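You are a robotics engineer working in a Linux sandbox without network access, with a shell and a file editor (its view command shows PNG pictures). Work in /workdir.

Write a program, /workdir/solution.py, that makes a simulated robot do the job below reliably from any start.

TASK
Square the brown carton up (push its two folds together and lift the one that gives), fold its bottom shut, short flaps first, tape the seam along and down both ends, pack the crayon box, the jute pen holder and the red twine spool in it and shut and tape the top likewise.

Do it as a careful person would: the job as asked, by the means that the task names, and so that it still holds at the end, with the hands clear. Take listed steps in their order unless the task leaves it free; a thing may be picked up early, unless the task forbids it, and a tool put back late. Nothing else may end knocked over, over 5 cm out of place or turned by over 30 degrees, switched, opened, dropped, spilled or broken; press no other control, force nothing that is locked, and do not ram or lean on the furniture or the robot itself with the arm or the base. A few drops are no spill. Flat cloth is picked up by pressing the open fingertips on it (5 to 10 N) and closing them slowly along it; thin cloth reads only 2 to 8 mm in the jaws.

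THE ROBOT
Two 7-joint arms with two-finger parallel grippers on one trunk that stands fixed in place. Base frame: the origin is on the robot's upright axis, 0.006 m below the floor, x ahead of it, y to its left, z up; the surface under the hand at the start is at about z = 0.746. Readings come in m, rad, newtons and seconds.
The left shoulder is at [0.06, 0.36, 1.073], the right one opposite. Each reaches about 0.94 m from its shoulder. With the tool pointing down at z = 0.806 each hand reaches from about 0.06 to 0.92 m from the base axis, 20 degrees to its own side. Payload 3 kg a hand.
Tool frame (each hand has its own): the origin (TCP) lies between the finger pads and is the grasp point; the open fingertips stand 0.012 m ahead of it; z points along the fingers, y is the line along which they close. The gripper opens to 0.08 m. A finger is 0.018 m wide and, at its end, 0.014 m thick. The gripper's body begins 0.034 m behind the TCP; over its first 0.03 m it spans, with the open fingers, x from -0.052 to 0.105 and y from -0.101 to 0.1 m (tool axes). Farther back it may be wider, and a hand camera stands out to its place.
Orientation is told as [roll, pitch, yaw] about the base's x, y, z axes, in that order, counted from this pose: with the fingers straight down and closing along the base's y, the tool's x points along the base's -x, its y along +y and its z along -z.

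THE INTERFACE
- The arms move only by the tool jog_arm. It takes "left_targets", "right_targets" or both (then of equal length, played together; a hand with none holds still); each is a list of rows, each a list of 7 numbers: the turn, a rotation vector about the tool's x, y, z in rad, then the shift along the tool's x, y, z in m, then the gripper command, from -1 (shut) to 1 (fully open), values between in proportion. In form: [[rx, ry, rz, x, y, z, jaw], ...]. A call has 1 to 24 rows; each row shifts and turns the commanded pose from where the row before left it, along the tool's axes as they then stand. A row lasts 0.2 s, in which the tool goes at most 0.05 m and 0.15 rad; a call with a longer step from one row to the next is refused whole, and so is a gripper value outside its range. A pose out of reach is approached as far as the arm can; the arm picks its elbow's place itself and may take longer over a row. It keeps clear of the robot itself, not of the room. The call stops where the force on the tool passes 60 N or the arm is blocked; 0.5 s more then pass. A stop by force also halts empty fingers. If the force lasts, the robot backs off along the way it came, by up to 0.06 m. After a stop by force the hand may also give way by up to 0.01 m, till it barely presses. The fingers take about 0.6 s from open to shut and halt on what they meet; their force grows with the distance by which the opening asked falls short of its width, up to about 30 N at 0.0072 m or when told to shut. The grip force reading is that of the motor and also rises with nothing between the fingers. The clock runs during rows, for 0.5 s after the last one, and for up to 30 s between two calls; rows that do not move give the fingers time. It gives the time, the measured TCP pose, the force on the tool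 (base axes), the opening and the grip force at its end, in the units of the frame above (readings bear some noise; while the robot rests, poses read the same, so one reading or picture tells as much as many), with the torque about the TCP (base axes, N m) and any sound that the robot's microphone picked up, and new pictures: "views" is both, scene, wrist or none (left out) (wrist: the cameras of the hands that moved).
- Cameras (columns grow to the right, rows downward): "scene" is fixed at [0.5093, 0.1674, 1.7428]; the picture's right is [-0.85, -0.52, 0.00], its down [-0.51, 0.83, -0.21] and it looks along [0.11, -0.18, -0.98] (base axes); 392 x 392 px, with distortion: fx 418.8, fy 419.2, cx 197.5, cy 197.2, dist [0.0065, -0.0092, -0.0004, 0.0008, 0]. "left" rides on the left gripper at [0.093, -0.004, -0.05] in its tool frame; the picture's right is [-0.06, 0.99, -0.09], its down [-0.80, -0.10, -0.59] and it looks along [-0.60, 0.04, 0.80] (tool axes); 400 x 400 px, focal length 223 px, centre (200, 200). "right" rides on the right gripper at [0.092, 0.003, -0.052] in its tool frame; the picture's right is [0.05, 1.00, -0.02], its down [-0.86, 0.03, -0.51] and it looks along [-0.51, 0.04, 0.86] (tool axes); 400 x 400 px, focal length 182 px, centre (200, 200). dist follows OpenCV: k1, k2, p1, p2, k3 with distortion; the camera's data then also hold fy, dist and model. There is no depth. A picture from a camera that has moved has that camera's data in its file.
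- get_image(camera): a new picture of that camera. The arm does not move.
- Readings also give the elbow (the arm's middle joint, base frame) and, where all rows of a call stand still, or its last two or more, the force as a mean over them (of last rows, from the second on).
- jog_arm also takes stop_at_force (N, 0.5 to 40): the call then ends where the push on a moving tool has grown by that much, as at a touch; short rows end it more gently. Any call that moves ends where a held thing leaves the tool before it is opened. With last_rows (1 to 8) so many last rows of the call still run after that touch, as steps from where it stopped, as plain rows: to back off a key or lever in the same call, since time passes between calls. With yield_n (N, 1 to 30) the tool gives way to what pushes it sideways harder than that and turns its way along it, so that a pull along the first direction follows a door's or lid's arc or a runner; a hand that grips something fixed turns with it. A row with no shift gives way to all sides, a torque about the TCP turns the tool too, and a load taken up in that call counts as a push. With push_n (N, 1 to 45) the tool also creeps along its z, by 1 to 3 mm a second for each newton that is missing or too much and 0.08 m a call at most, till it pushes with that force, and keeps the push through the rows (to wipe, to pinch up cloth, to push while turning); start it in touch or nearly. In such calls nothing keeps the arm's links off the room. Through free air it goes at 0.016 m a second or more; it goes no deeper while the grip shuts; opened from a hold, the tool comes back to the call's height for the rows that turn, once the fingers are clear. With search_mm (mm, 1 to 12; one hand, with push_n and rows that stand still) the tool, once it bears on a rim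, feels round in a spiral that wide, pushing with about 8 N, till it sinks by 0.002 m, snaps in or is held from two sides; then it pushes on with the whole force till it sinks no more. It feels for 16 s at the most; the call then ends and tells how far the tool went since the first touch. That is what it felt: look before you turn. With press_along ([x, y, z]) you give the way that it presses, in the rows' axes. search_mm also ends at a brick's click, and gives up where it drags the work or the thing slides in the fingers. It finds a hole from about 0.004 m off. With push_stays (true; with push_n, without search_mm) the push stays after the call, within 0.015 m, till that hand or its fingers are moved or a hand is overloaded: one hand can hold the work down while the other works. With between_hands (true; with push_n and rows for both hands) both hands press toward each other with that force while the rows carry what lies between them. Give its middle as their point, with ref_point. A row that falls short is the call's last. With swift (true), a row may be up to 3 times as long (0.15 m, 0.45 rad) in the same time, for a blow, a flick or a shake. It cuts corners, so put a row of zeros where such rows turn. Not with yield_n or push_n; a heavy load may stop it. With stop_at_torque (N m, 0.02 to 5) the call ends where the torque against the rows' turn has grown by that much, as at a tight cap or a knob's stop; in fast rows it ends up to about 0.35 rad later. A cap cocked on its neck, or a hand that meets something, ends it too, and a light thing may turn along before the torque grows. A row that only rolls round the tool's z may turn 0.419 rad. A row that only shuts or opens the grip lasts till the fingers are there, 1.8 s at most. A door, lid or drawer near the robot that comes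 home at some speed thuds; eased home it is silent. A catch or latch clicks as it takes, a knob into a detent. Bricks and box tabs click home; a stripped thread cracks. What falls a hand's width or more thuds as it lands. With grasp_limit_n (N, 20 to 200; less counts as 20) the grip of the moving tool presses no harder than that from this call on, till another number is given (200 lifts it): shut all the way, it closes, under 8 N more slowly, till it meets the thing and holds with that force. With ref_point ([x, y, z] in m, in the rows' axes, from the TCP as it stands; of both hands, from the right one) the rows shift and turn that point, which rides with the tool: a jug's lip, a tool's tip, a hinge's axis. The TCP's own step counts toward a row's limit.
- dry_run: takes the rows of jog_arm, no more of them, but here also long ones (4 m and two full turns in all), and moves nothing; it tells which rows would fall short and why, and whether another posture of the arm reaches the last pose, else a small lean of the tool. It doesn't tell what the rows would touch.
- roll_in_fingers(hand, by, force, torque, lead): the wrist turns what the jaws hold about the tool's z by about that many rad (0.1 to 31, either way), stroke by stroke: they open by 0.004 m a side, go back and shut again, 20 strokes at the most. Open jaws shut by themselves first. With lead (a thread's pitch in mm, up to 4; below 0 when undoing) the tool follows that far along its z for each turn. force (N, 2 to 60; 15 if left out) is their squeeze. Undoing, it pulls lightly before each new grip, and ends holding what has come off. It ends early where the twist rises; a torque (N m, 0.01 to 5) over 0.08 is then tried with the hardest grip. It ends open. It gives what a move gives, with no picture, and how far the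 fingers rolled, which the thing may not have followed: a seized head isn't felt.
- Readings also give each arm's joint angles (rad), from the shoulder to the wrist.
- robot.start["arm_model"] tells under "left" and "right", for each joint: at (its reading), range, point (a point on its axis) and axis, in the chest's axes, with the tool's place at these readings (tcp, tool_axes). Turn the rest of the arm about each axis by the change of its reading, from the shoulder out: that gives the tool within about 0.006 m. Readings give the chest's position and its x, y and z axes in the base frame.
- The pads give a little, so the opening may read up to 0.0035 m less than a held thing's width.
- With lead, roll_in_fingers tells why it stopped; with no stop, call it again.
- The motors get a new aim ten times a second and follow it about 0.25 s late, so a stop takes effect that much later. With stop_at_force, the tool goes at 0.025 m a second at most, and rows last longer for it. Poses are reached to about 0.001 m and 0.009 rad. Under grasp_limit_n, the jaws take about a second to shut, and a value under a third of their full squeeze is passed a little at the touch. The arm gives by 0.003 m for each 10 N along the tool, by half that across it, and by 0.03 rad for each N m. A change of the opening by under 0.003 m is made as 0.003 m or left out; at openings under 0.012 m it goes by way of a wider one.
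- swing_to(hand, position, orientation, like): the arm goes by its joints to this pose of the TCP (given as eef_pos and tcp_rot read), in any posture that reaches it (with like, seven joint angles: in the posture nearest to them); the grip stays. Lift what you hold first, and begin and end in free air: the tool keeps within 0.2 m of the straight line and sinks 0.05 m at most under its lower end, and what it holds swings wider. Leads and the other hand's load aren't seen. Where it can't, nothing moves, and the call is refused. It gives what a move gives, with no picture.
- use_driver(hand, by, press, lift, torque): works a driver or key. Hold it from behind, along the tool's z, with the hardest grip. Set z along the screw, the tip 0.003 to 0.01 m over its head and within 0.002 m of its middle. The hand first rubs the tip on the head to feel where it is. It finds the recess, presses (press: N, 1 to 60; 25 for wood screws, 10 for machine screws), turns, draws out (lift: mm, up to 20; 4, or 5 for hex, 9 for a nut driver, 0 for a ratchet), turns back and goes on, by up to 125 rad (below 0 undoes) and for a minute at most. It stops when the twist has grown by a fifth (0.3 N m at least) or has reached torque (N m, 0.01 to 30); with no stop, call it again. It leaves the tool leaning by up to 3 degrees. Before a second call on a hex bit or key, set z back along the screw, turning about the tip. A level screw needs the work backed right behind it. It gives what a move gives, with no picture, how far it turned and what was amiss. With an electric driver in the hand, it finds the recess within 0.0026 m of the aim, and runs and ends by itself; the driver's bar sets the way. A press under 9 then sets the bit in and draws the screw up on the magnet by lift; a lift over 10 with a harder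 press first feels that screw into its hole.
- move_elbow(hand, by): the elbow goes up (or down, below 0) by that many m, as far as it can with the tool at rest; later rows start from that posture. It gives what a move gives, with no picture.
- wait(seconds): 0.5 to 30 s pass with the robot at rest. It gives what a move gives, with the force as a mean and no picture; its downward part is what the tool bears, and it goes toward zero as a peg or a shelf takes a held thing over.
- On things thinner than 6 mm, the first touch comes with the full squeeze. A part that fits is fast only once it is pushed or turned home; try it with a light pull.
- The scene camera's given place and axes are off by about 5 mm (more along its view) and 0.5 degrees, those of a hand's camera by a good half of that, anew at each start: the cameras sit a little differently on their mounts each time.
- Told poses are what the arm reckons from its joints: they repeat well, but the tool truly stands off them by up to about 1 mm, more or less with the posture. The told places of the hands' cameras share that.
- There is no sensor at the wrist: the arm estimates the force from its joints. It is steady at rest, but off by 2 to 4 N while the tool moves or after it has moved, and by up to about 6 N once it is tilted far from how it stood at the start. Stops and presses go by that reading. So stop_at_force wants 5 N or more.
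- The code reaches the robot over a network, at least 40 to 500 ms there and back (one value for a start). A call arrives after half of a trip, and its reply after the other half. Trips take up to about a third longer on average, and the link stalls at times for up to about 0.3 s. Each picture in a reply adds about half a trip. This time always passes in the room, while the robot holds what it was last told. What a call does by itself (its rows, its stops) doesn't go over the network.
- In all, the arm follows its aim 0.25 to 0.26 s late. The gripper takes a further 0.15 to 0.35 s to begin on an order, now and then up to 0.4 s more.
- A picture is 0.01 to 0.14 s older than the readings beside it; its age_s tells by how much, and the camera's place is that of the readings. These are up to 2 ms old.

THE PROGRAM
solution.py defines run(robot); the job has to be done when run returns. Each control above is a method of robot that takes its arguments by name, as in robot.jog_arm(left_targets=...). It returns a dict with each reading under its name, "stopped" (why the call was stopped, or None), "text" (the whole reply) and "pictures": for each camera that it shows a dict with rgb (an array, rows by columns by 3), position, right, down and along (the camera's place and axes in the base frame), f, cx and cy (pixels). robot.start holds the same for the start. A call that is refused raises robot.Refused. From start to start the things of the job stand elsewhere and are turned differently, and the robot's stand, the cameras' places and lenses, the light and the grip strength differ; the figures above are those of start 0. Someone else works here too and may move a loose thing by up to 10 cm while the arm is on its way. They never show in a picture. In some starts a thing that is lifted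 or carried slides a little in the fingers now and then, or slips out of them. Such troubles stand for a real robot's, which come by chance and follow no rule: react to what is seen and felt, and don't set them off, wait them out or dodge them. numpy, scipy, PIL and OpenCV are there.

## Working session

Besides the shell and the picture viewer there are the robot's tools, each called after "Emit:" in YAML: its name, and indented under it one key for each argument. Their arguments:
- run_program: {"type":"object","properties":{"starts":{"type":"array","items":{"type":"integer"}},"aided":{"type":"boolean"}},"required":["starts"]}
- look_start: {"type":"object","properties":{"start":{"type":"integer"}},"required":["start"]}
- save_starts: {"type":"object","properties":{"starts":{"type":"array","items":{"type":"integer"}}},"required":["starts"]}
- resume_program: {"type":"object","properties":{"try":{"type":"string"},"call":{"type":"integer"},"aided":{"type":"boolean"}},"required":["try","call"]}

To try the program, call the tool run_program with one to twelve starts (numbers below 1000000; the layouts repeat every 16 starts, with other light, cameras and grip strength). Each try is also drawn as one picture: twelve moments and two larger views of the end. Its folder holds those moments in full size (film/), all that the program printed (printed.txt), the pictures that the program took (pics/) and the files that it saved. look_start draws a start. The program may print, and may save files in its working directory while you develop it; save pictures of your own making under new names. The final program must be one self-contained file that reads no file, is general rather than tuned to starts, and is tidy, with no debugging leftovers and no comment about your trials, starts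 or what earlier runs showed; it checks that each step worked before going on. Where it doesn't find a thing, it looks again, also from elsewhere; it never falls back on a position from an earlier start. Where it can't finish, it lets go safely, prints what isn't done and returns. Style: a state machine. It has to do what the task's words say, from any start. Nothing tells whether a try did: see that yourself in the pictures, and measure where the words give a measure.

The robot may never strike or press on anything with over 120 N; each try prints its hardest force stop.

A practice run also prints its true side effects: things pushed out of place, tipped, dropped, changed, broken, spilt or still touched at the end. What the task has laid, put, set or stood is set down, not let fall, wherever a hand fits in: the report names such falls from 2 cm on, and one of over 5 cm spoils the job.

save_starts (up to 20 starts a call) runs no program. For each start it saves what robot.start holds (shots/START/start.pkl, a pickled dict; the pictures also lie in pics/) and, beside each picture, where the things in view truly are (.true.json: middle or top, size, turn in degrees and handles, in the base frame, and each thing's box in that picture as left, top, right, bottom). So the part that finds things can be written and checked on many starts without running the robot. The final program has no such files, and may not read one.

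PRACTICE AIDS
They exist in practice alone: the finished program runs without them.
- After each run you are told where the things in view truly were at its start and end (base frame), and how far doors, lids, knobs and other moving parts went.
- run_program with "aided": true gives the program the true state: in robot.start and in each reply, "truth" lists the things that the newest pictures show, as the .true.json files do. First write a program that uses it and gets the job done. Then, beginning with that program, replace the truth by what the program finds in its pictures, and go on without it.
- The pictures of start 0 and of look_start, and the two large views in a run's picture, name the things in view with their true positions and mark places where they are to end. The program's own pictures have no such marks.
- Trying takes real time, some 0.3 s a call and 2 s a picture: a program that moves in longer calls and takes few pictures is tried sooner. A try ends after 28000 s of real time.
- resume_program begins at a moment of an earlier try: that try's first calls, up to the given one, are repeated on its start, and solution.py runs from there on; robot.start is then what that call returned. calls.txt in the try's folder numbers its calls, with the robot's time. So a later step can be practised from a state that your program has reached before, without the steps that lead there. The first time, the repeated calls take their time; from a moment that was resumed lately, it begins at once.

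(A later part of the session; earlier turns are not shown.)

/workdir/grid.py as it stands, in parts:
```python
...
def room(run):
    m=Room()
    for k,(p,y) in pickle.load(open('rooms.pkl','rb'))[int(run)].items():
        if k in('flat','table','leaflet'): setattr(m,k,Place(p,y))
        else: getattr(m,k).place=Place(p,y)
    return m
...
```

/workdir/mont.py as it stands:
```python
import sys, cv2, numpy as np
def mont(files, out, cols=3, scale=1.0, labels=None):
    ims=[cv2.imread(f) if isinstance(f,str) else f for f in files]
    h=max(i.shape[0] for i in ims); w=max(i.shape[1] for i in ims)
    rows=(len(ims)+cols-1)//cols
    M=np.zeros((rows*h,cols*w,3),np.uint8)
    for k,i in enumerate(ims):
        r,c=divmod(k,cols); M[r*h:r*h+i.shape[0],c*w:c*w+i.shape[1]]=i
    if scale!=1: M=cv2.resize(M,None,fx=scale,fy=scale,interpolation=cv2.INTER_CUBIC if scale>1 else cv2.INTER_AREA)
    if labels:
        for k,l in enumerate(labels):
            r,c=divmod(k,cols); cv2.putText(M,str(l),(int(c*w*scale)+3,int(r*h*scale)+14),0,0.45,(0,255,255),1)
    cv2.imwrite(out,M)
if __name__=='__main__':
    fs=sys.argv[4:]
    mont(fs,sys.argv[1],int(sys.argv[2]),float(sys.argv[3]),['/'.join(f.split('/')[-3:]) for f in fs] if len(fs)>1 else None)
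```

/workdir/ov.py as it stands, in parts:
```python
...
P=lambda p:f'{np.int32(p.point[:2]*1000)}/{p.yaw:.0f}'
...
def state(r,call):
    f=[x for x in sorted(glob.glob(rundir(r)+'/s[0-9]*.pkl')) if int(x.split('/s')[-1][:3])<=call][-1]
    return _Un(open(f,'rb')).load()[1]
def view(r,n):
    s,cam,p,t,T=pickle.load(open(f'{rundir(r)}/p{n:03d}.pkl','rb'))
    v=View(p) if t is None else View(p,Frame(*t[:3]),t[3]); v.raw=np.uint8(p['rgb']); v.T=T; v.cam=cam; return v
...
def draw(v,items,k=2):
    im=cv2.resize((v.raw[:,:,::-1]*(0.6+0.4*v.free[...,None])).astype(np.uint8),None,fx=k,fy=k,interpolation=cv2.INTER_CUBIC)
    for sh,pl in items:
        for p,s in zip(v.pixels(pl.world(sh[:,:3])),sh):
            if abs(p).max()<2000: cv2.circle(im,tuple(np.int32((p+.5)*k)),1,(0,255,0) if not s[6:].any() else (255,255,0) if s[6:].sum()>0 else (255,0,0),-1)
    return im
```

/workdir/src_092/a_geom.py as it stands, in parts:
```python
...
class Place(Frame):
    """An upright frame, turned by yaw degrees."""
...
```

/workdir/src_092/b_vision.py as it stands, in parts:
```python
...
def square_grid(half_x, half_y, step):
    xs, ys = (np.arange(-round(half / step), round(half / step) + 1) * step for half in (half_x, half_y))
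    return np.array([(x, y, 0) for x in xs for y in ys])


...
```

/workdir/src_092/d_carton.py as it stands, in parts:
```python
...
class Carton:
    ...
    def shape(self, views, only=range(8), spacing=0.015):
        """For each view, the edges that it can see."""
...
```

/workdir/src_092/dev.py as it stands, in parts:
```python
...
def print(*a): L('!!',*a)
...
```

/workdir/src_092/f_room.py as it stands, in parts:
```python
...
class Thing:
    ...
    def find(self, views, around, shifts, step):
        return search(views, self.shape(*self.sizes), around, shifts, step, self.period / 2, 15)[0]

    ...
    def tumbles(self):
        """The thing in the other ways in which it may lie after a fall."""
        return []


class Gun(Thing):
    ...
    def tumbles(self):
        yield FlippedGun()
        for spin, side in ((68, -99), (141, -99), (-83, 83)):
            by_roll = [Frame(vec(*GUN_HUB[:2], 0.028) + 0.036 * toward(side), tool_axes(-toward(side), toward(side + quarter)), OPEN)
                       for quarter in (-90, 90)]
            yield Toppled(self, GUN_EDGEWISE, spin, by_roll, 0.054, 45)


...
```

```bash
cd /workdir && sed -n 400,770p src/g_job.py
```

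```text
    def on_flap(self, side, angle, radius, lean, off=0.0, face=1):
        """A fingertip on the flap at one side, `radius` from its crease; face is 1 outside and -1 inside."""
        carton = self.carton
        outward = side * carton.place.left
        along, normal = Z * cos(angle) - outward * sin(angle), face * (outward * cos(angle) + Z * sin(angle))
        if carton.stance == "across":
            crease = carton.place.at(0.004, side * HALF_LENGTH, carton.middle + SHORT_HINGE) - 0.008 * carton.place.ahead
            axes, fingers = leaning(outward, lean, toward(carton.place.yaw + side * 158)), (-side,)
        else:
            crease = carton.place.at(0, side * HALF_WIDTH, carton.middle + LONG_HINGE)
            axes, fingers = leaning(outward, lean, outward), (-1, 1)
        return touching(axes, 0.06, crease + along * radius + normal * (0.002 + off), normal, fingers)

    def fold_short(self):
        """Bends the short flaps far in, so that they spring back to about level.

        They bind on the long flaps if the carton has sprung out of square. Pushing off their middles works against that,
        and where they bind even so, the fingertips drag the carton square."""
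        hands, carton = self.hands, self.carton
        squaring = self.room.backed * (-1 if carton.upright else 1) * carton.place.ahead
        free = [(0, 0.055, 40), (15, 0.054, 40), (30, 0.052, 38), (45, 0.05, 35)]
        tight = [(57, 0.047, 33), (69, 0.044, 30), (80, 0.04, 25), (90, 0.036, 20), (105, 0.032, 20), (120, 0.03, 20)]
        deep = [(135, 0.03, 20), (150, 0.03, 12), (166, 0.03, 8), (180, 0.03, 0)]

        def through(stations, drag=0.0):
            return lambda side: [self.on_flap(side, *s).shifted(side * (drag - 0.005) * squaring) for s in stations]

        hands.both(through([(0, 0.13, 30, 0.04), (0, 0.055, 40, 0.015)]))
        hands.both(through(free), step=0.006)
        drag = 0
        for station in tight:
            for drag in (drag, 0.0055, 0.01):
                hands.both(through([station], drag), step=0.003)
                load = np.mean([np.linalg.norm(hands.force(hand)) for hand in HANDS])
                if load < 14:
                    break
            if load > 18:
                raise Setback("the short flaps bind")
        hands.both(through(deep, drag), step=0.003)
        hands.both(through((tight + deep)[:1:-1] + [(90, 0.03, 25, 0.12)], drag), step=0.012)
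        if not self.see_carton(flaps=(95, 95, *carton.flaps[LONG])).short_level:
            raise Setback("the short flaps do not stay level")
        return self.turn_along

    def square_again(self):
        """Each hand pinches a long flap and they shift the carton square, which frees short flaps that bind."""
        hands, carton = self.hands, self.carton

        def pinch(side, skew, gap, rise=0.0):
            point = vec(-side * HALF_WIDTH, side * (0.08 + HALF_WIDTH * sin(skew)), carton.top + 0.058 + rise)
            return carried(carton.place, Frame(point, leaning(side * Y, 10, side * Y), gap))

        hands.both(lambda side: [pinch(side, carton.skew, 0.05, rise) for rise in (0.09, 0.04)])
        hands.both(lambda side: [pinch(side, carton.skew, 0.05)], step=0.01)
        hands.both(lambda side: [pinch(side, carton.skew, 0)] * 3, grasp_limit_n=200)
        hands.both(lambda side: [pinch(side, -3 * np.sign(carton.skew), 0)], step=0.002)
        hands.both(lambda side: [pinch(side, 0, 0.05)] * 3 + [pinch(side, 0, 0.05, 0.09)])
        return self.turn_along if self.see_carton(skew=0).short_level else self.fold_short

    def turn_along(self):
        self.swivel("along")
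        return self.fold_long

    def turn_across(self):
        self.swivel("across")
        return self.fold_short

    def fold_long(self):
        first = int(min(0, *self.carton.flaps[LONG]))

        def arc(angles):
            return lambda side: [self.on_flap(side, angle, 0.055 - 0.015 * max(angle, 0) / 90, 35) for angle in angles]

        self.hands.both(lambda side: [self.on_flap(side, first, 0.14, 35, 0.04), self.on_flap(side, first, 0.055, 35, 0.02)])
        if self.hands.both(arc([*range(first, 45, 15), 50]), step=0.004, stop_at_force=22):
            self.hands.retrace()
            self.see_carton()
            return self.turn_across
        self.hands.both(arc((60, 75, 90, 102)), step=0.004)
        self.hands.both(lambda side: arc((75, 60, 45, 30))(side) + [self.on_flap(side, 0, 0.14, 35, 0.04)], step=0.012)
        if min(self.see_carton(flaps=(90, 90, 45, 45)).flaps[LONG]) < 30:
            raise Setback("a long flap sprang back")
        return self.tape

    def spread(self):
        """Bends the long flaps out to let a hand into the carton; bent farther, they would not stay in later."""
        def arc(angles):
            return lambda side: [self.on_flap(side, -a, 0.055 - a / 9000, 15 + a / 10, face=-1) for a in angles]

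        self.hands.both(lambda side: [self.on_flap(side, 0, radius, 15, off, -1)
                                      for radius, off in ((0.14, 0), (0.1, 0.012), (0.055, 0.012))])
        self.hands.both(arc(range(10, 101, 15)), step=0.005)
        self.hands.both(lambda side: arc(range(90, 14, -15))(side) + [self.on_flap(side, -15, 0.14, 15, face=-1)], step=0.012)
        if max(self.see_carton(flaps=(0, 0, -48, -48)).flaps[LONG]) > -35:
            raise Setback("a long flap sprang back")
        return self.pack

    def raise_long(self):
        first = int(min(self.carton.flaps[LONG]))

        def under(side, angle, off=0.0):
            return self.on_flap(side, angle, 0.06, np.interp(angle, (-70, -20), (52, 35)), off)

        def outside(side):
            return under(side, first, 0.01).shifted(0.03 * side * self.carton.place.left)

        self.hands.both(lambda side: [outside(side).shifted(0.1 * Z), outside(side)])
        self.hands.both(lambda side: [under(side, first, 0.01)] + [under(side, a) for a in np.linspace(first, 20, 8)], step=0.006)
        self.hands.both(lambda side: [under(side, a) for a in (0, -15, -30)] + [under(side, -30).shifted(0.1 * Z)], step=0.015)
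        if max(map(abs, self.see_carton(flaps=(0, 0, 0, 0)).flaps[LONG])) > 20:
            raise Setback("a long flap does not stay up")
        return self.turn_across

    # Taping

    def hold_seam(self, pose):
        """The left fingertips press both long flaps flat."""
        self.hands.one("left", pose.shifted(0.12 * Z + 0.12 * self.carton.place.left), pose.shifted(0.07 * Z))
        self.hands.one("left", pose, step=0.006)

    def leave_seam(self):
        pose, aside = self.hands.aim["left"], self.carton.place.at(-0.07, 0.24, self.carton.top + 0.12)
        self.hands.one("left", pose.shifted(0.07 * Z), Frame(aside, pose.axes))

    def roller(self, x, z, pitch, y=0.0):
        """The right hand with the gun's roller x along the seam and z over it, the handle leaning back by pitch."""
        place = self.carton.place
        axes = tool_axes(place.left, Z * cos(pitch) - place.ahead * sin(pitch))
        return Frame(place.at(x, y, self.carton.top + z) - axes @ ROLLER, axes, 0)

    def roll(self, *stations, step=0.006):
        self.hands.one("right", *(self.roller(*station) for station in stations), step=step)
        if self.hands.pose("right").gap > self.held.width + 0.004:
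            raise Setback("the tape gun has twisted in the fingers")

    def press_roller(self, end, z, pitch):
        """Edges the roller toward an end wall until the wrist's torque shows that it presses firmly, and gives its x."""
        lever = -ROLLER @ (cos(pitch), sin(pitch), 0)

        def push_at(x):
            self.roll((end * x, z, pitch))
            return -end * self.carton.place.left @ self.hands.state["right_wrist_torque"] / lever

        x, touches, idle = 0.13, 0, push_at(0.132)
        while x > 0.107:
            x -= 0.001 if touches else 0.002
            push = push_at(x) - idle
            touches += push > 2
            if push > 5.5 or touches > 7:
                return end * x
        raise Setback("the roller does not meet the carton")

    def lay_leg(self, end, first, last, pitch):
        """Rolls tape along an end wall from one height to another, and gives the roller's x and the pitch.

        If no tape is heard to run, it is done again with the gun pointing more squarely at the wall, so that it can
        press harder before it pries the fingers open."""
        for pitch in pitch - end * np.array([0, 9, 18]):
            self.hands.heard = ""
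            x = self.press_roller(end, first, pitch)
            self.roll((x, last, pitch))
            if self.hands.heard.count("rip") > 1 or not self.hands.reaches("right", self.roller(end * 0.132, first, pitch - end * 9)):
                break
        return x, pitch

    def lay_strip(self):
        """Lays tape up the far end, along the seam and down the near end, and cuts it by tipping the blade in.

        The roller passes clear of the two edges, as it would catch on them."""
        place = self.carton.place
        cramped = 0.65 + 2.7 * place.local(self.room.SHOULDERS["right"])[1]
        self.hands.roll_upper_arm("right", least=cramped)  # keeps the forearm off the left hand
        self.hold_seam(Frame(place.at(-0.07, 0, self.carton.top + 0.002), tool_axes(-Z, -place.ahead), OPEN))
        self.roll((0.138, -LEG, -23), step=0.02)
        x, pitch = self.lay_leg(1, -LEG, -0.005, FAR_PITCH)
        self.roll((x + 0.004, 0, pitch), (x + 0.002, 0.018, -20), (x - 0.017, 0.018, -15), (x - 0.018, 0.007, -15), step=0.004)
        self.roll((0.08, 0.007, 0), (0.045, 0.007, 0))
        self.leave_seam()
        self.roll((-0.08, 0.007, 9), step=0.008)
        self.hands.roll_upper_arm("right", most=1 - 2.8 * cramped)  # keeps the shoulder off the gun's handle
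        self.roll((-0.095, 0.007, 10), (-0.1, 0.007, 55), step=0.008)
        self.hold_seam(self.on_flap(1, 90, FLAP, 30, -0.008).shifted(0.04 * place.ahead))
        self.roll((-0.108, 0.007, 55), (-0.112, 0.015, 55), (-0.13, 0.015, 60), step=0.003)
        x, _ = self.lay_leg(-1, -0.008, -LEG, NEAR_PITCH)
        self.hands.heard = ""
        self.roll((x, -LEG, 56), (x, -LEG, 46), (x, -LEG, 36))
        if "snap" not in self.hands.heard:
            self.roll((x + 0.003, -LEG, 28))
        self.carton.shut = True
        self.roll((-0.15, -LEG, 36))

    def straighten_gun(self):
        """The left fingertips push the gun's plate back to where it was before it sagged in the right fingers."""
        hands, left, was, hanging = self.hands, self.carton.place.left, self.hands.aim["right"], self.roller(0, 0.08, 0)
        push = touching(leaning(left, 45, left), 0.02, hanging.at(-0.11, 0, 0.028), left)
        hands.move({"left": [push.shifted(0.14 * left)], "right": [hanging]})
        hands.one("left", push.shifted(0.05 * left), push, push, step=0.008)
        hands.move({"left": [push.shifted(0.14 * left)], "right": [hanging, was]})

    def tape(self):
        hands, gun, place = self.hands, self.room.gun, self.carton.place
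        if not place.near(self.room.work, 0.03, 10):
            return self.bring_back
        way_in = [Frame(place.at(-0.05, -0.3, 0.33), tool_axes(-Z, -place.ahead), 0), self.roller(0.02, 0.08, 0, -0.27)]
        hands.one("left", hands.aim["left"].shifted(0.12 * place.left))
        grip = self.take(gun)
        handle = hands.view("right").red_share()
        hands.one("right", hands.aim["right"].shifted(0.05 * Z), step=0.01)
        hands.one("right", hands.aim["right"].shifted(0.25 * Z), *way_in, self.roller(0.14, 0.08, -5))
        if hands.view("right").red_share() > 1.2 * handle:  # the handle has come nearer to the camera
            self.straighten_gun()
        way_back = len(hands.trail)
        try:
            self.lay_strip()
        except Setback as setback:
            if self.lost_hold():
                raise
            print(setback)
            away = 0.03 * unit(hands.aim["right"].world(ROLLER) - place.at(z=self.carton.top - 0.1))
            with suppress(Setback):
                hands.one("right", hands.aim["right"].shifted(away), step=0.01)
        del hands.trail[way_back:]
        self.leave_seam()
        home = self.gun_home if self.carton.upright else gun.place
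        hands.one("right", hands.aim["right"].shifted(0.11 * Z), *way_in[::-1], carried(home, grip).shifted(0.28 * Z, 0))
        self.put(carried(home, grip), home)
        return self.check_tape

    def check_tape(self):
        place, top = self.carton.place, self.carton.top
        views = self.rest(place, top + 0.13, (160, -35)) + self.rest(place, top + 0.22)
        if self.see_carton(views, flaps=(90, 90, 90, 90), shut=True).tape_contrast(views).min() < 0.07:
            self.carton.shut = False
            raise Setback("the strip is not whole")
        self.taped.add("top" if self.carton.upright else "bottom")
        self.setbacks.clear()
        return self.tidy_up if self.carton.upright else self.tip_on_end

    def tidy_up(self):
        gun = self.room.gun
        if not gun.place.near(self.gun_home, 0.025, 12):
            self.park(gun, self.gun_home)

    # Packing

    def pack(self):
        """The crayon box is laid across the middle and the other two stand on it, clear of the short flaps' swing."""
        hands, room, place = self.hands, self.room, self.carton.place
        if not room.goods:
            return self.raise_long
        thing = room.goods[0]
        hand, side = thing.hand, HANDS[thing.hand]
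        self.make_way(hand)
        grip = self.take(thing, thing.working_grips)
        y, z = 0.004 * side, BOARD
        if thing is not room.box:
            y = np.clip(place.local(room.box.place.point)[1], -0.008, 0.008)
            y += HANDS[room.spool.hand] * (0.031 if thing is room.spool else -0.031)
            z += room.box.sizes[2]
        goal = Place(place.at(0, y, z), place.yaw + side * 90 - bearing(grip.axes[:, 0]))
        pose = carried(goal, grip).shifted(0, 0)
        if thing is room.box:
            edge, tilt = goal.point - side * thing.sizes[0] * place.left, turn(place.ahead, side * 15)
            pose = Frame(edge + tilt @ (pose.point - edge), tilt @ pose.axes, 0)
        over_flaps = self.carton.top + FLAP + 0.015
        hands.one(hand, hands.aim[hand].shifted(over_flaps * Z), pose.shifted((over_flaps - z) * Z), step=0.03)
        slant = side * (place.yaw - bearing(place.point - room.SHOULDERS[hand]))
        hands.roll_upper_arm(hand, least=(27 - slant) / 25)  # keeps the forearm off the near short flap
        self.put(pose, goal, z - 0.0015)
        if not self.see_thing(thing, 0.04):
            self.lost = thing
            return self.recover
        room.loose.remove(thing)
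        self.see_carton()
        return self.pack

    # Setbacks

    def lost_hold(self):
        slipped = "left the tool" in (self.hands.state["stopped"] or "")
        return self.held and (slipped or self.hands.pose(self.held.hand).gap < self.held.width / 2)

    def let_go(self):
        """Takes the hands back out of the work, which also sets down what they hold where it was taken."""
        if self.lost_hold():
            self.lost = self.lost or self.held
            self.lost.place = Place((*self.hands.pose(self.held.hand).point[:2], self.room.table.point[2]))
            self.hands.trail.clear()
        self.hands.retrace()
        self.held = None
        for hand in HANDS:
            pose, clear = self.hands.aim[hand], self.hands.robot.start[hand + "_eef_pos"][2] - 0.05
            with suppress(Setback):
                self.hands.one(hand, pose.shifted(max(clear - pose.point[2], 0) * Z))
        self.hands.trail.clear()

    def set_right(self, thing, form):
        """Takes a tumbled thing to a free place and lets it down on its foot."""
        up, down = form.ways(self.take(form))
        place = self.room.parking(thing, down[-1])
        way = [carried(form.place, pose) for pose in up] + [carried(place, pose) for pose in down]
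        for part in (way[:len(up)], way[len(up):-1]):
            self.hands.one(form.hand, *part, step=0.02, spin=0.1)
        self.put(way[-1], place)

    def retrieve(self):
        """Finds a thing that has slipped out or been moved, and sets it where it can be taken and is out of the way."""
        room, thing = self.room, self.lost
        form = self.hunt(thing)
        if form is None:
            if thing is room.gun or not (self.carton and self.carton.catches(thing.place.point)):
                raise Setback(f"the {thing.name} is not to be seen")
            room.loose.remove(thing)
        else:
            if thing is not room.gun and room.stretch(thing.hand, thing.place.at(z=0.3)) > 0.78:
                thing.hand = form.hand = room.nearer_hand(thing.place.point)
            self.make_way(thing.hand)
            if form is not thing:
                self.set_right(thing, form)
                return self.retrieve
            for other in room.loose:
                if room.in_the_way(other) or (other is thing and not self.choose_grip(thing, thing.working_grips())):
                    self.park(other)
        self.lost = None
        return self.recover

    def recover(self):
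        """Looks how things stand and gives the state that goes on from there."""
        if self.room.work is None:
            return self.survey
        carton = self.carton and self.see_carton()
        if self.lost:
            return self.retrieve
        if carton is None:
            return self.make_room
        if carton.stance == "across":
            return self.turn_along if carton.short_level else self.square_again
        if carton.stance != "along":
            return self.stand_up if carton.stance == "lying" else self.set_upright
        if "bottom" in self.taped and not carton.upright:
            return self.tip_on_end
        if carton.shut:
            return self.check_tape
        if carton.upright and self.room.goods:
            return self.spread if max(carton.flaps[LONG]) > -35 else self.pack
        if min(carton.flaps[LONG]) < -20:
            return self.raise_long
        return self.fold_long if carton.short_level or min(carton.flaps[LONG]) > 25 else self.turn_across

    def run(self, state=None):
        state = state or self.survey
        for _ in range(100):
            state = state and self.step(state)
        done = {"squaring the carton": self.carton and self.carton.stance != "lying",
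                "shutting and taping the bottom": "bottom" in self.taped,
                **{f"packing the {thing.name}": False for thing in self.room.goods},
                "shutting and taping the top": "top" in self.taped}
        print("Done." if all(done.values()) else "Not done: " + ", ".join(step for step in done if not done[step]))

    def step(self, state):
        try:
            return state()
        except Setback as setback:
            print(f"{state.__name__}: {setback}")
            self.setbacks[state.__name__] += 0.5 if self.lost_hold() else 1
            self.let_go()
            return self.recover if self.setbacks[state.__name__] < 4 else None


def run(robot):
    Job(robot).run()
```

```bash
cd /workdir && cat src/dev.py && cat ua.py && cat ov.py && cat sm.sh lg.sh && cat src/c_shapes.py
```

```text
# ---------------- DEV ONLY ----------------
import pickle, base64, zlib, traceback, sys, io
np.set_printoptions(precision=3, suppress=True, linewidth=170)
_log=open('log.txt','w')
def L(*a): _log.write(' '.join(map(str,a))+'\n'); _log.flush()
def print(*a): L('!!',*a)
I=lambda v:','.join(str(int(round(x))) for x in v)
class Spy:
    def __init__(s,r,n): s.r=r; s.n=n; s.start=r.start; s.Refused=r.Refused; s.T={}; s.fresh=set(); s.note(r.start); s.pics=[]; s.job=None; s.state='x'
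    def note(s,r):
        t=r.get('truth') or []
        if isinstance(t,dict): t=t['things']
        if t: s.T.update({x['name'].replace('brown carton ',''):x for x in t})
    def __getattr__(s,k):
        f=getattr(s.r,k)
        def g(**a):
            s.n+=1; r=f(**a); s.note(r)
            if 'left_elbow' in r: open('joints.txt','a').write(f"{s.n} {r['left_joint angles']} {r['left_elbow']} {r['right_joint angles']} {r['right_elbow']}\n")
            if k=='dry_run' and 'fall short' in r['text']: L('   dry',r['text'][:170])
            if k=='get_image':
                c=a['camera']; h=s.job.hands; t=None if c=='scene' else (h.pose(c).point,h.pose(c).axes,h.pose(c).gap,h.mount_error[c])
                pickle.dump((s.state,c,r['pictures'][c],t,dict(s.T)),open(f'p{s.n:03d}.pkl','wb'))
            return r
        return g
    def truth(s,new=False):
        o=sorted([''.join(w[0] for w in n.split()[:2]).upper()+f"={t['now']:.0f}" for n,t in s.T.items() if 'now' in t and abs(t['now'])>0.5 and n not in('back wall','right wall')],key=lambda x:x[1]+x[0])
        old,s.old=s.__dict__.get('old',[]),list(o)
        if new: o=[x for x in o if x not in old and abs(int(x[3:]))>2]
        for n in('brown carton','back wall','red tape gun','crayon box','red twine spool','jute pen holder','carton leaflet'):
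            t=s.T.get(n)
            if t:
                x=f"{n.split()[-1]}:{I(1000*np.array(t['centre']))}/{t.get('yaw') or 0:.0f}"+(f"/t{t['tilt']:.0f}" if t.get('tilt') else '')
                v=np.r_[1000*np.array(t['centre']),t.get('yaw') or 0,t.get('tilt') or 0]
                if abs(v-s.__dict__.get('o'+n,0)).max()>(3.5 if new else 1): o.append(x); s.__dict__['o'+n]=v
        return ' '.join(o)
P=lambda p:f'{I(p.point*1000)}/{p.yaw:.1f}'
class _Un(pickle.Unpickler):
    def persistent_load(s,k): return globals()[k]
class _Pk(pickle.Pickler):
    def persistent_id(s,o): return o.__name__ if isinstance(o,type) and globals().get(o.__name__) is o and o.__module__==Job.__module__ else None
def run(robot):
    spy=Spy(robot,RESUME[0] if RESUME else 0)
    mv=Hands.move
    def move(h,ways,*a,**k):
        n=len(h.heard); r=None
        try: r=mv(h,ways,*a,**k); return r
        finally:
            f=sys._getframe(1)
            while f.f_code.co_name in('one','both','grip','through','roll','move'): f=f.f_back
            o=f'  {spy.n} {f.f_code.co_name}:{f.f_lineno}'
            for c in ways:
                p=h.pose(c); t=ways[c][-1]; o+=f" | {c[0]} {I(p.point*1000)} "+(f"e={I((p.point-t.point)*1000)} r={np.degrees(np.linalg.norm(h.row(p,t)[:3])):.0f} " if np.abs(np.array(h.row(p,t)[:6])*(.1,.1,.1,1,1,1)).max()>0.0025 else '')+f"F={I(h.force(c))} g={p.gap*1000:.0f}"+(f" T={np.array(h.state[c+'_wrist_torque'])@p.axes[:,2]:.2f}" if 0.018<p.gap<0.026 else '')
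            L(o,h.heard[n:].replace('heard: ',''),(h.state['stopped'] or '').replace('stopped in ','').replace('the force on the tool ','')[:60],spy.truth(True),*[l for l in h.state['text'].splitlines() if not l.startswith(('t:','left','right','chest','heard','hardest','stop','truth','pic'))][:2])
    Hands.move=move
    def spyon(o,name,fmt):
        f=o[name] if isinstance(o,dict) else getattr(o,name)
        def g(*a,**k): r=f(*a,**k); L('  >',spy.n,name,fmt(r,*a)); return r
        o.__setitem__(name,g) if isinstance(o,dict) else setattr(o,name,g)
    def cf(r,*a):
        c=r[1]; o=f'{r[0]:.2f} {c.stance} {P(c.place)} {c.flaps} skew {c.skew} moved {I(1000*a[0].place.local(c.place.point)[:2])}'
        if 'back wall' in spy.T and 'brown carton' in spy.T: o+=' err '+I(1000*(c.place.point-(np.array(spy.T['brown carton']['centre'])+spy.T['brown carton' if c.stance=='lying' else 'back wall']['centre'])/2)[:2])
        return o
    spyon(Carton,'fitted',cf)
    spyon(View,'red_share',lambda r,*a:f'{r:.3f}')
    spyon(Carton,'tape_contrast',lambda r,*a:I(r*100))
    spyon(Thing,'find',lambda r,*a:f'{a[0].name} {r[0]:.2f} {P(r[1])}')
    spyon(globals(),'polish',lambda r,*a:f'{P(r[0])} {np.round(r[1]*1000,1)}')
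    spyon(Job,'hunt',lambda r,j,*a:r and f'{type(r).__name__} {P(r.place)}')
    spyon(Job,'see_flat',lambda r,j,*a:P(j.room.flat))
    spyon(Room,'choose_work_place',lambda r,m:f'work {P(m.work)} flat {P(m.flat)} table {P(m.table)} leaflet {P(m.leaflet)}')
    job=Job(spy); first=None
    if RESUME:
        name,d,hd=_Un(io.BytesIO(zlib.decompress(base64.b64decode(RESUME[1])))).load(); d['lost']=d.get('lost') or d.pop('dropped',None); job.__dict__.update(d); job.hands.__dict__.update(hd); first=getattr(job,name)
    spy.job=job; st=Job.step
    def step(j,state):
        name=spy.state=state.__name__; L(f"== {spy.n} {name} t={j.hands.state['t']:.0f}",spy.truth())
        f=open(f's{spy.n:03d}_{name}.pkl','wb'); _Pk(f).dump((name,{k:v for k,v in j.__dict__.items() if k!='hands'},{k:v for k,v in j.hands.__dict__.items() if k not in('robot','state')})); f.close()
        if name in STOP and spy.n>(RESUME[0] if RESUME else 0): return None
        return st(j,state)
    Job.step=step
    try: job.run(first)
    except Exception: L('EXC',traceback.format_exc()[-900:])
    L('== end',spy.n,spy.truth())
import sys,re,glob,pickle,numpy as np
from kin import Arm
np.set_printoptions(precision=3,suppress=True,linewidth=170)
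a=Arm(pickle.load(open('shots/0/start.pkl','rb')),'right')
def seg(p,u,v):
    t=np.clip((p-u)@(v-u)/((v-u)@(v-u)),0,1); return np.linalg.norm(p-u-t*(v-u)),t
def rep(q,g):
    p,R,J,A=a.fk(q); h=p+R[:,0]*(.111+g); c=p+R@(.1,0,-.06)
    S=np.array([.06,-.36,1.073]); B=np.array([A[1],A[2],np.cross(A[1],A[2])])
    return p,B@(h-S),B@(c-S)
if __name__=='__main__':
  for d in sorted(glob.glob('runs/0[78]*')):
    if int(d.split('start')[1])%16!=8: continue
    try: L=open(d+'/joints.txt').read().splitlines()
    except: continue
    log=open(d+'/log.txt').read().splitlines(); hit={int(l.split()[0]) for l in log if 'upper arm' in l and l.split()[0].isdigit()}
    best=None
    for l in L:
        n=int(l.split()[0]); q=np.array(eval(re.findall(r'\[.*?\]',l)[2])); p,h,c=rep(q,.008 if d>='runs/086' else 0)
        if n in hit and n==min(hit): print(d,n,'HIT',q,p,h,c)
        if best is None or np.linalg.norm(h)<np.linalg.norm(best[3]): best=(n,q,p,h,c)
    if not hit: print(d,*best)
"""offline vision helpers on saved runs"""
import warnings;warnings.simplefilter('ignore')
import sys,glob,pickle,time,numpy as np
exec(''.join(open(f).read() for f in sorted(glob.glob('src/?_*.py'))))
from mont import mont
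np.set_printoptions(precision=3,suppress=True,linewidth=170)
class _Un(pickle.Unpickler):
    def persistent_load(s,k): return globals()[k]
P=lambda p:f'{np.int32(p.point[:2]*1000)}/{p.yaw:.0f}'
def rundir(r): return glob.glob(f'runs/{r}')[0]
def state(r,call):
    f=[x for x in sorted(glob.glob(rundir(r)+'/s[0-9]*.pkl')) if int(x.split('/s')[-1][:3])<=call][-1]
    return _Un(open(f,'rb')).load()[1]
def view(r,n):
    s,cam,p,t,T=pickle.load(open(f'{rundir(r)}/p{n:03d}.pkl','rb'))
    v=View(p) if t is None else View(p,Frame(*t[:3]),t[3]); v.raw=np.uint8(p['rgb']); v.T=T; v.cam=cam; return v
NAMES=dict(gun='red tape gun',box='crayon box',spool='red twine spool',holder='jute pen holder')
def draw(v,items,k=2):
    im=cv2.resize((v.raw[:,:,::-1]*(0.6+0.4*v.free[...,None])).astype(np.uint8),None,fx=k,fy=k,interpolation=cv2.INTER_CUBIC)
    for sh,pl in items:
        for p,s in zip(v.pixels(pl.world(sh[:,:3])),sh):
            if abs(p).max()<2000: cv2.circle(im,tuple(np.int32((p+.5)*k)),1,(0,255,0) if not s[6:].any() else (255,255,0) if s[6:].sum()>0 else (255,0,0),-1)
    return im
# sm.sh N : summary of last N runs
for d in $(ls -d /workdir/runs/*|sort -V|tail -$1); do echo "# $(basename $d) parks $(grep -c ' park:.*' $d/log.txt) $(grep tape_contrast $d/log.txt | awk '{n=split($4,a,","); m=99; for(i=1;i<=11;i++) if(a[i]+0<m) m=a[i]; printf "[%s: %s %s,%s %s,%s]",$2,m,a[12],a[13],a[14],a[15]}') snaps $(grep -o snap $d/log.txt | wc -l)"; awk '{n=($1=="=="||$1==">")?$2:$1; if(n+0>0)c=n+0} /^(!!|EXC|[A-Za-z]*Error)/{print "   ",c,$0}' $d/log.txt | sed 's/; the commanded pose.*//' | cut -c1-130; done
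# lg.sh RUN from to : log lines by call number
awk -v a=$2 -v b=$3 '{n=($1=="=="||$1==">")?$2:$1; if(n+0>0)c=n+0; if(c>=a&&c<=b)print}' /workdir/runs/$1*/log.txt | grep -v ' rest:.*g=80 *$' | sed 's/stops so far.*//; s/  */ /g; s/:[0-9]* |/ |/' | cut -c1-${4:-200}
TABLE_HALF, SILL = 0.615, 0.035
TABLE = edges([(0.6, -TABLE_HALF, 0), (0, -TABLE_HALF, 0), (0, TABLE_HALF, 0), (0.6, TABLE_HALF, 0)], 0.03)

LEAFLET_HALF, LEAFLET_LEAN, LEAFLET_DEPTH, LEAFLET_TOP = 0.21, 0.152, 0.193, 0.265
LEAFLET = np.vstack([
    edges([(0, -LEAFLET_HALF, 0.002), (0, LEAFLET_HALF, 0.002)], 0.02),
    edges([(0, LEAFLET_HALF, 0.002), (LEAFLET_LEAN, LEAFLET_HALF, LEAFLET_TOP),
           (LEAFLET_LEAN, -LEAFLET_HALF, LEAFLET_TOP), (0, -LEAFLET_HALF, 0.002)], 0.03),
    tinted(edges([(0.035, -0.19, 0.06), (0.035, 0.19, 0.06)], 0.03), busy=1)])

# The flat carton about its middle: the folds lie at either end of y, the slots between the flaps nearer the left one.
FLAT_HALF, FLAT_DEPTH, FOLD_GRIP = 0.185, 0.13, -0.04
FLAT = np.vstack([
    edges([(-0.128, 0.186, 0.004), (-FLAT_DEPTH, 0.036, 0.009), (-FLAT_DEPTH, -0.184, 0.01),
           (FLAT_DEPTH, -0.184, 0.01), (FLAT_DEPTH, 0.036, 0.009), (0.128, 0.186, 0.004)], 0.02, closed=True),
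    *(edges([(side * 0.06, 0.036, 0.009), (side * 0.12, 0.036, 0.009)], 0.012) for side in (-1, 1))])

# The tape gun about a point of its handle: x toward the roller, the roll on the side of y, its plate below.
GUN_GRIP, GUN_HUB, GUN_ROLLER = 0.008, vec(0.077, 0.026, 0.054), vec(0.184, -0.036, 0.054)
GUN_PLATE = edges([(0.185, -0.032, 0), (0.177, -0.044, 0), (0.008, -0.016, 0), (0.005, 0.038, 0), (0.104, 0.039, 0)], 0.015, True)
GUN_HANDLE = np.vstack([
    edges([(0.02, 0.011, 0.036), (-0.109, 0.011, 0.036), (-0.109, -0.011, 0.036), (0.02, -0.011, 0.036)], 0.015),
    tinted(edges([(-0.1, 0, 0.036), (0.015, 0, 0.036)], 0.012), red=1),
    tinted(edges([(-0.01, 0.04, 0.03), (-0.13, 0.04, 0.03), (-0.13, -0.04, 0.03), (0.02, -0.04, 0.03)], 0.04), red=-1)])
GUN = np.vstack([circle(GUN_HUB, 0.037, 18), circle(GUN_HUB, 0.053, 12), circle(GUN_ROLLER, 0.01, 4),
                 tinted(circle(GUN_HUB, 0.025, 8), red=1), GUN_HANDLE])
GUN_FROM_BELOW = np.vstack([
    GUN_PLATE, tinted(oblong(0.02, 0.12, -0.012, 0.022, 0, 0.02), red=-1, busy=-1),
    *(circle((*GUN_HUB[:2], 0.004), radius, 24)[2:11] for radius in (0.037, 0.053)),
    tinted(circle((*GUN_HUB[:2], 0.004), 0.027, 36)[6:13], red=1),
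    posed(GUN_HANDLE[GUN_HANDLE[:, 0] < 0], Frame(-0.01 * Z, np.eye(3)))])
GUN_EDGEWISE = np.vstack([
    GUN_PLATE, circle(GUN_HUB, 0.053, 16), edges([(0.01, 0, 0.012), (-0.109, 0, 0.012), (-0.109, 0, 0.045), (0.01, 0, 0.045)], 0.012),
    tinted(edges([(0, 0, 0.018), (-0.1, 0, 0.018), (-0.1, 0, 0.039), (0, 0, 0.039)], 0.014), red=1),
    tinted(edges([(-0.03, 0, -0.01), (-0.135, 0, -0.01), (-0.135, 0, 0.068), (-0.03, 0, 0.068)], 0.02), red=-1)])


def spool_shape(radius=0.0245, height=0.043):
    top = vec(0, 0, height)
    return np.vstack([
        circle(top * 0.9, radius, 16), circle(top * 0.1, radius, 8), circle(top, 0.008, 12),
        tinted(circle(top, 0.017, 6), red=1), tinted(circle(top * 0.15, 0.016, 8), red=1),
        tinted(circle(top, 0.003, 6), red=-1), tinted(circle(top, 0.045, 8), red=-1)])


def holder_shape(radius=0.028, height=0.071):
    top = vec(0, 0, height)
    return np.vstack([
        circle(top, radius - 0.001, 12), circle(top, radius - 0.004, 16), circle(top * 0.03, radius, 8),
        tinted(circle(top, 0.014, 8), red=1), tinted(circle(top, 0.003, 6), red=1),
        tinted(circle(top * 0.05, 0.02, 6), red=-1), tinted(circle(top, radius + 0.007, 8), red=-1)])


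def lying_shape(radius, height, red):
    """A spool (red) or a holder (not so) as seen from the side of its x."""
    def outline(margin, spacing):
        y, z = radius + margin, height + margin
        return edges([(0, -y, -margin), (0, y, -margin), (0, y, z), (0, -y, z)], spacing, closed=True)

    rims = np.vstack([circle((0, 0, z), radius, 16) for z in (0, height)])
    return np.vstack([rims[rims[:, 0] > 0.001], *(edges([(0, y, 0), (0, y, height)], 0.006) for y in (-radius, radius)),
                      tinted(outline(-0.012, 0.01), red=1.5 * red - 0.5, busy=1 - red), tinted(outline(0.014, 0.025), -1, -1),
                      tinted(circle((0, 0, height - 0.003), 0.012, 4), red=1)])


def box_shape(half_length=0.05, half_width=0.025, height=0.024):
    def outline(margin, z, spacing):
        return oblong(-half_length - margin, half_length + margin, -half_width - margin, half_width + margin, z, spacing)

    return np.vstack([outline(0, height, 0.008), outline(0, 0, 0.025),
                      tinted(outline(-0.015, height, 0.012), red=-0.5, busy=1),
                      tinted(outline(0.025, height / 2, 0.03), busy=-1)])


PADS = np.vstack([edges([(0.0082, side * 0.042, 0.0105), (0.0082, side * 0.0495, 0.0105), (0.0082, side * 0.0495, -0.004),
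                         (-0.0105, side * 0.0495, -0.004), (-0.0105, side * 0.043, -0.004)], 0.0015) for side in (-1, 1)])


def mount_error(shots):
    """How far a hand's camera sits off its told place (tool axes), from (view, tool) pairs of the open fingertips."""
    view, tool = shots[0]
    sight = tool_axes(tool.local(view.origin), Y)
    best = np.zeros(3)
    for step, count, blur in ((0.001, 9, 1), (0.0002, 5, 0)):
        line = np.arange(-count, count + 1) * step
        shifts = best + np.stack(np.meshgrid(line, line, 2 * line), -1).reshape(-1, 3) @ sight.T
        best = shifts[sum(match([view], PADS, tool, blur, shifts @ tool.axes.T) for view, tool in shots).argmax()]
    return -best
```

```bash
cd /workdir && cat src/a_geom.py src/b_vision.py
```

```text
from collections import Counter
from contextlib import suppress
from dataclasses import dataclass, replace
from itertools import cycle, product

import cv2
import numpy as np
from scipy.optimize import minimize
from scipy.spatial.transform import Rotation

X, Y, Z = np.eye(3)
DOWN = np.diag([-1.0, 1.0, -1.0])
HANDS = {"left": 1, "right": -1}
OPEN, TIP, WRIST = 0.08, 0.012, 0.21


def vec(*parts):
    return np.array(parts, float)


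def unit(v):
    return v / np.linalg.norm(v)


def sin(degrees):
    return np.sin(np.radians(degrees))


def cos(degrees):
    return np.cos(np.radians(degrees))


def wrap(degrees, period=360):
    return (degrees + period / 2) % period - period / 2


def bearing(v):
    return np.degrees(np.arctan2(v[1], v[0]))


def toward(degrees):
    return vec(cos(degrees), sin(degrees), 0)


def turn(axis, degrees):
    return Rotation.from_rotvec(unit(axis) * np.radians(degrees)).as_matrix()


def tool_axes(z, x):
    """The tool's orientation with the fingers along z and the camera on the side of x."""
    z = unit(z)
    x = unit(x - z * (x @ z))
    return np.column_stack([x, np.cross(z, x), z])


class Frame:
    """A point with three axes; as a pose of a hand it may also name the opening of the fingers."""

    def __init__(self, point, axes, gap=None):
        self.point, self.axes, self.gap = np.array(point, float), axes, gap

    def world(self, local):
        return self.point + np.asarray(local) @ self.axes.T

    def local(self, world):
        return (np.asarray(world) - self.point) @ self.axes

    def at(self, x=0.0, y=0.0, z=0.0):
        return self.world(vec(x, y, z))

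    def shifted(self, shift, gap=None):
        return Frame(self.point + shift, self.axes, self.gap if gap is None else gap)


class Place(Frame):
    """An upright frame, turned by yaw degrees."""

    def __init__(self, point, yaw=0.0):
        self.yaw, self.ahead, self.left = float(yaw), toward(yaw), toward(yaw + 90)
        super().__init__(point, np.column_stack([self.ahead, self.left, Z]))

    def moved(self, x=0.0, y=0.0, z=0.0, yaw=0.0):
        return Place(self.at(x, y, z), self.yaw + yaw)

    def distance(self, other):
        return np.linalg.norm((self.point - other.point)[:2])

    def near(self, other, distance, degrees):
        return self.distance(other) < distance and abs(wrap(self.yaw - other.yaw)) < degrees

    def way_to(self, other, steps=10):
        return [Place(self.point + (other.point - self.point) * k, self.yaw + wrap(other.yaw - self.yaw) * k)
                for k in np.arange(1, steps + 1) / steps]


class View:
    """One picture with its camera, and the maps that shapes are matched against."""

    def __init__(self, picture, tool=None, mount_error=(0, 0, 0)):
        self.origin = np.float32(picture["position"])
        self.axes = np.float32([picture["right"], picture["down"], picture["along"]])
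        self.focal = np.float32([picture["f"], picture.get("fy") or picture["f"]])
        self.centre = np.float32([picture["cx"], picture["cy"]]) - 0.5
        self.dist = picture.get("dist")
        self.rgb = rgb = cv2.GaussianBlur(np.float32(picture["rgb"]), (0, 0), 0.8)
        gx, gy = (cv2.Scharr(np.log(rgb + 20), -1, *order) / 32 for order in ((1, 0), (0, 1)))
        slope = np.sqrt((gx * gx + gy * gy).sum(2)) + 1e-6
        busy = slope / (slope + 0.08)
        redness = (rgb[..., 0] - rgb[..., 1]) / (rgb[..., 0] + rgb[..., 1] + 10)
        maps = np.dstack([(gy * gy - gx * gx).sum(2) / slope ** 2 * busy, -2 * (gx * gy).sum(2) / slope ** 2 * busy,
                          np.clip((redness - 0.3) / 0.12, 0, 1), busy])
        self.free, self.maps = np.ones(slope.shape, np.float32), {0: maps}
        if tool is not None:
            self.origin += tool.axes @ mount_error
            self.hide_hand(tool)

    def hide(self, corners):
        """Leaves out the part of the picture that a body with these corners takes up."""
        cv2.fillConvexPoly(self.free, cv2.convexHull(np.int32(self.pixels(corners))), 0)
        self.maps = {0: self.maps[0] * self.free[..., None]}

    def hide_hand(self, tool):
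        parts = [[(x, side * (tool.gap / 2 + y), z) for x in (-0.011, 0.011)
                  for y, z in ((-0.002, 0.013), (0.016, 0.013), (0.028, -0.04), (0.002, -0.04))] for side in (-1, 1)]
        parts.append([(0.022, y, z) for y in (-0.1, 0.1) for z in (-0.033, -0.08)])
        for corners in parts:
            self.hide(tool.world(corners))

    def pixels(self, points):
        local = (np.float32(points) - self.origin) @ self.axes.T
        depth = np.maximum(local[..., 2], 0.01)
        x, y = local[..., 0] / depth, local[..., 1] / depth
        if self.dist is not None:
            k1, k2, p1, p2, k3 = np.float32(self.dist)
            r = np.minimum(x * x + y * y, 1)
            gain = 1 + r * (k1 + r * (k2 + r * k3))
            x, y = x * gain + 2 * p1 * x * y + p2 * (r + 2 * x * x), y * gain + p1 * (r + 2 * y * y) + 2 * p2 * x * y
        return np.stack([x, y], -1) * self.focal + self.centre

    @staticmethod
    def sample(image, pixels):
        rows = np.clip(pixels, -9, 9999).reshape(-1, pixels.shape[-2], 2)
        return cv2.remap(image, rows, None, cv2.INTER_LINEAR).reshape(pixels.shape[:-1] + image.shape[2:])

    def red_share(self):
        return self.maps[0][..., 2].mean()

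    def blurred(self, blur):
        if blur not in self.maps:
            gain = np.hypot(1, blur / 1.5)
            self.maps[blur] = cv2.GaussianBlur(self.maps[0], (0, 0), blur) * np.float32([gain, gain, 1, 1])
        return self.maps[blur]

    def response(self, points, lines, tints, blur=0):
        """For each probe: how well the picture bears it out, and whether it is in view."""
        pixels = self.pixels(points)
        step = self.pixels(points + 0.002 * lines) - pixels
        dx, dy = step[..., 0], step[..., 1]
        seen = self.sample(self.blurred(blur), pixels)
        edge = (seen[..., 0] * (dx * dx - dy * dy) + seen[..., 1] * 2 * dx * dy) / (dx * dx + dy * dy + 1e-3)
        return edge + (seen[..., 2:] * tints).sum(-1), self.sample(self.free, pixels)


# A shape is an array of probes: a point, the direction of an edge there, and weights for redness and for texture.

def edges(corners, spacing, closed=False):
    corners = np.array(corners, float)
    probes = []
    for a, b in zip(corners, np.roll(corners, -1, 0) if closed else corners[1:]):
        count = max(1, round(np.linalg.norm(b - a) / spacing))
        part = np.zeros((count, 8))
        part[:, :3] = a + (b - a) * (np.arange(count)[:, None] + 0.5) / count
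        part[:, 3:6] = unit(b - a)
        probes.append(part)
    return np.vstack(probes)


def circle(centre, radius, count):
    angles = np.arange(count) * 360 / count
    probes = np.zeros((count, 8))
    probes[:, :3] = centre
    probes[:, :2] += radius * np.column_stack([cos(angles), sin(angles)])
    probes[:, 3:5] = np.column_stack([-sin(angles), cos(angles)])
    return probes


def oblong(x0, x1, y0, y1, z, spacing):
    return edges([(x0, y0, z), (x1, y0, z), (x1, y1, z), (x0, y1, z)], spacing, closed=True)


def tinted(probes, red=0.0, busy=0.0):
    probes[:, 3:] = (0, 0, 0, red, busy)
    return probes


def posed(probes, frame):
    return np.hstack([frame.world(probes[:, :3]), probes[:, 3:6] @ frame.axes.T, probes[:, 6:]])


def match(views, shape, place, blur=0, shifts=np.zeros((1, 3))):
    """The mean response to a shape (or a list of them, one a view) at a place, for each of the shifts."""
    total = weight = 0
    for view, probes in zip(views, shape if isinstance(shape, list) else [shape] * len(views)):
        if len(probes):
            points = np.float32(place.world(probes[:, :3]) + shifts[:, None])
            borne, seen = view.response(points, np.float32(probes[:, 3:6] @ place.axes.T), probes[:, 6:], blur)
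            total, weight = total + borne.sum(-1), weight + 0.75 * seen.sum(-1) + 0.25 * len(probes)
    return np.zeros(len(shifts)) + total / (weight + 1)


def square_grid(half_x, half_y, step):
    xs, ys = (np.arange(-round(half / step), round(half / step) + 1) * step for half in (half_x, half_y))
    return np.array([(x, y, 0) for x in xs for y in ys])


def scan(views, shape, around, shifts, yaws, blur, count=1):
    """The best few places, well apart, among the given shifts and turns of a place."""
    shifts = shifts @ around.axes.T
    scores = np.array([match(views, shape, around.moved(yaw=yaw), blur, shifts) for yaw in yaws])
    found = []
    for _ in range(count):
        i, j = np.unravel_index(scores.argmax(), scores.shape)
        found.append((scores[i, j], Place(around.point + shifts[j], around.yaw + yaws[i])))
        scores[max(0, i - 1):i + 2, np.linalg.norm(shifts - shifts[j], axis=1) < 0.025] = -9
    return found


def search(views, shape, around, shifts, step, yaw_span=0, yaw_step=1, seeds=12):
    """Coarse-to-fine search; gives (score, place) pairs, the best first."""
    pixel = np.mean([np.linalg.norm(view.origin - around.point) / view.focal[0] for view in views])
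    blur = lambda size: round(0.5 * size / pixel)
    yaws = np.arange(-round(yaw_span / yaw_step), round(yaw_span / yaw_step) + 1) * yaw_step
    found = scan(views, shape, around, shifts, yaws, blur(step), seeds)
    while step > 0.0008:
        step, yaw_step = step / 2, yaw_step / 2
        yaws = np.arange(-2, 3) * yaw_step if yaw_span else [0]
        found = [scan(views, shape, place, square_grid(2 * step, 2 * step, step), yaws, blur(step))[0]
                 for _, place in found]
        found = sorted(found, key=lambda pair: -pair[0])[:max(3, len(found) * 2 // 3)]
    return found


def polish(views, build, place, sizes, slack):
    """Refines a place together with the sizes that `build` takes, each within about its slack."""
    steps = np.r_[0.002, 0.002, 2, slack]

    def cost(change):
        x, y, yaw, *grown = change * steps
        return 0.01 * change[3:] @ change[3:] - match(views, build(*np.add(sizes, grown)), place.moved(x, y, yaw=yaw))[0]

    fits = [minimize(cost, np.zeros(len(steps)), method="Nelder-Mead", options=dict(
        initial_simplex=np.eye(len(steps) + 1, len(steps), -1) * reach, xatol=0.05, fatol=0.001)) for reach in (1, -1)]
    x, y, yaw, *grown = min(fits, key=lambda fit: fit.fun).x * steps
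    return place.moved(x, y, yaw=yaw), np.add(sizes, grown)
```

```bash
cd /workdir && bash lg.sh 092_start68 145 175 170 | head -60; cat > t68.py <<'E'
from ov import *
r='092_start68'
S=state(r,160); room=S['room']
forms=list(room.gun.tumbles())
f=forms[3]
ims=[]
for n in (157,159,165,167):
    v=view(r,n)
    sc,pl=f.find([v],Place((.685,-.395,room.table.point[2]),110),square_grid(.016,.016,.008),.008)
    print(n,sc,P(pl))
    ims.append(draw(v,[(f.shape(),pl)],k=2))
cv2.imwrite('v/a.png',cv2.resize(np.vstack([np.hstack(ims[:2]),np.hstack(ims[2:])]),None,fx=.75,fy=.75,interpolation=cv2.INTER_AREA))
E
python3 t68.py
```

```text
 > 145 red_share 0.208
 146 tape | r 665,-411,810 F=1,2,-3 g=22 T=0.06 gun:700,-394,809/0
 147 tape | r 666,-410,939 e=-107,-378,-228 r=127 F=3,1,3 g=0 thud row 4 (right hand): the held thing left the tool; the comman gun:663,-435,776/19/t90
!! tape: stopped in row 4 (right hand): the held thing left the tool; the commanded pose is now the measured one
 148 let_go | l 492,279,1131 F=2,-1,2 g=80 
 149 let_go | r 666,-411,973 F=1,0,-1 g=0 
== 149 recover t=269 BB=45 FB=45 LB=89 RB=89 FT=1 LW=87
 > 154 fitted 0.46 along 583,-7,731/-8.9 (90, 90, 48, 45) skew 2 moved 0,1 err 0,1
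== 154 retrieve t=273 BB=45 FB=45 LB=89 RB=89 FT=1 LW=87
 155 make_way | l 350,270,1079 F=2,1,3 g=80 
 156 look_down | r 658,-416,1040 F=0,0,1 g=80 
 158 look_down | r 658,-416,1041 F=2,1,0 g=80 
 > 159 find tape gun 0.32 539,-480,731/-160.3
 > 159 find tape gun 0.24 534,-481,731/-160.3
 > 159 find tape gun 0.33 708,-450,731/-70.8
 > 159 find tape gun 0.16 611,-480,731/-69.4
 > 159 find tape gun 0.42 683,-397,731/109.2
 > 159 hunt Toppled 683,-397,731/109.2
 160 make_way | l 350,270,1079 F=0,0,2 g=80 
 162 approach | r 693,-424,1043 F=1,2,2 g=80 
 164 approach | r 693,-424,953 F=0,0,1 g=80 
 > 165 find tape gun 0.36 685,-395,731/110.2
 > 165 find tape gun 0.36 685,-395,731/110.2
 > 165 polish 685,-395,731/109.8 []
 166 approach | r 695,-422,873 F=2,1,1 g=80 
 > 167 find tape gun 0.23 681,-393,731/114.5
 > 167 find tape gun 0.24 719,-379,731/111.7
 168 retrace | r 693,-424,953 F=1,0,0 g=80 
 169 retrace | r 692,-424,1043 F=0,1,0 g=80 
!! retrieve: the tape gun is not where it was seen
 170 let_go | l 350,270,1079 F=-1,1,0 g=80 
 171 let_go | r 693,-424,1043 F=0,1,0 g=80 
== 171 recover t=294 BB=45 FB=45 LB=89 RB=89 FT=1 LW=87
157 0.3929142142785713 [ 681 -397]/109
159 0.45863382811535897 [ 683 -396]/109
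165 0.357872024432502 [ 685 -395]/110
167 0.2322871880790535 [ 681 -394]/112
```

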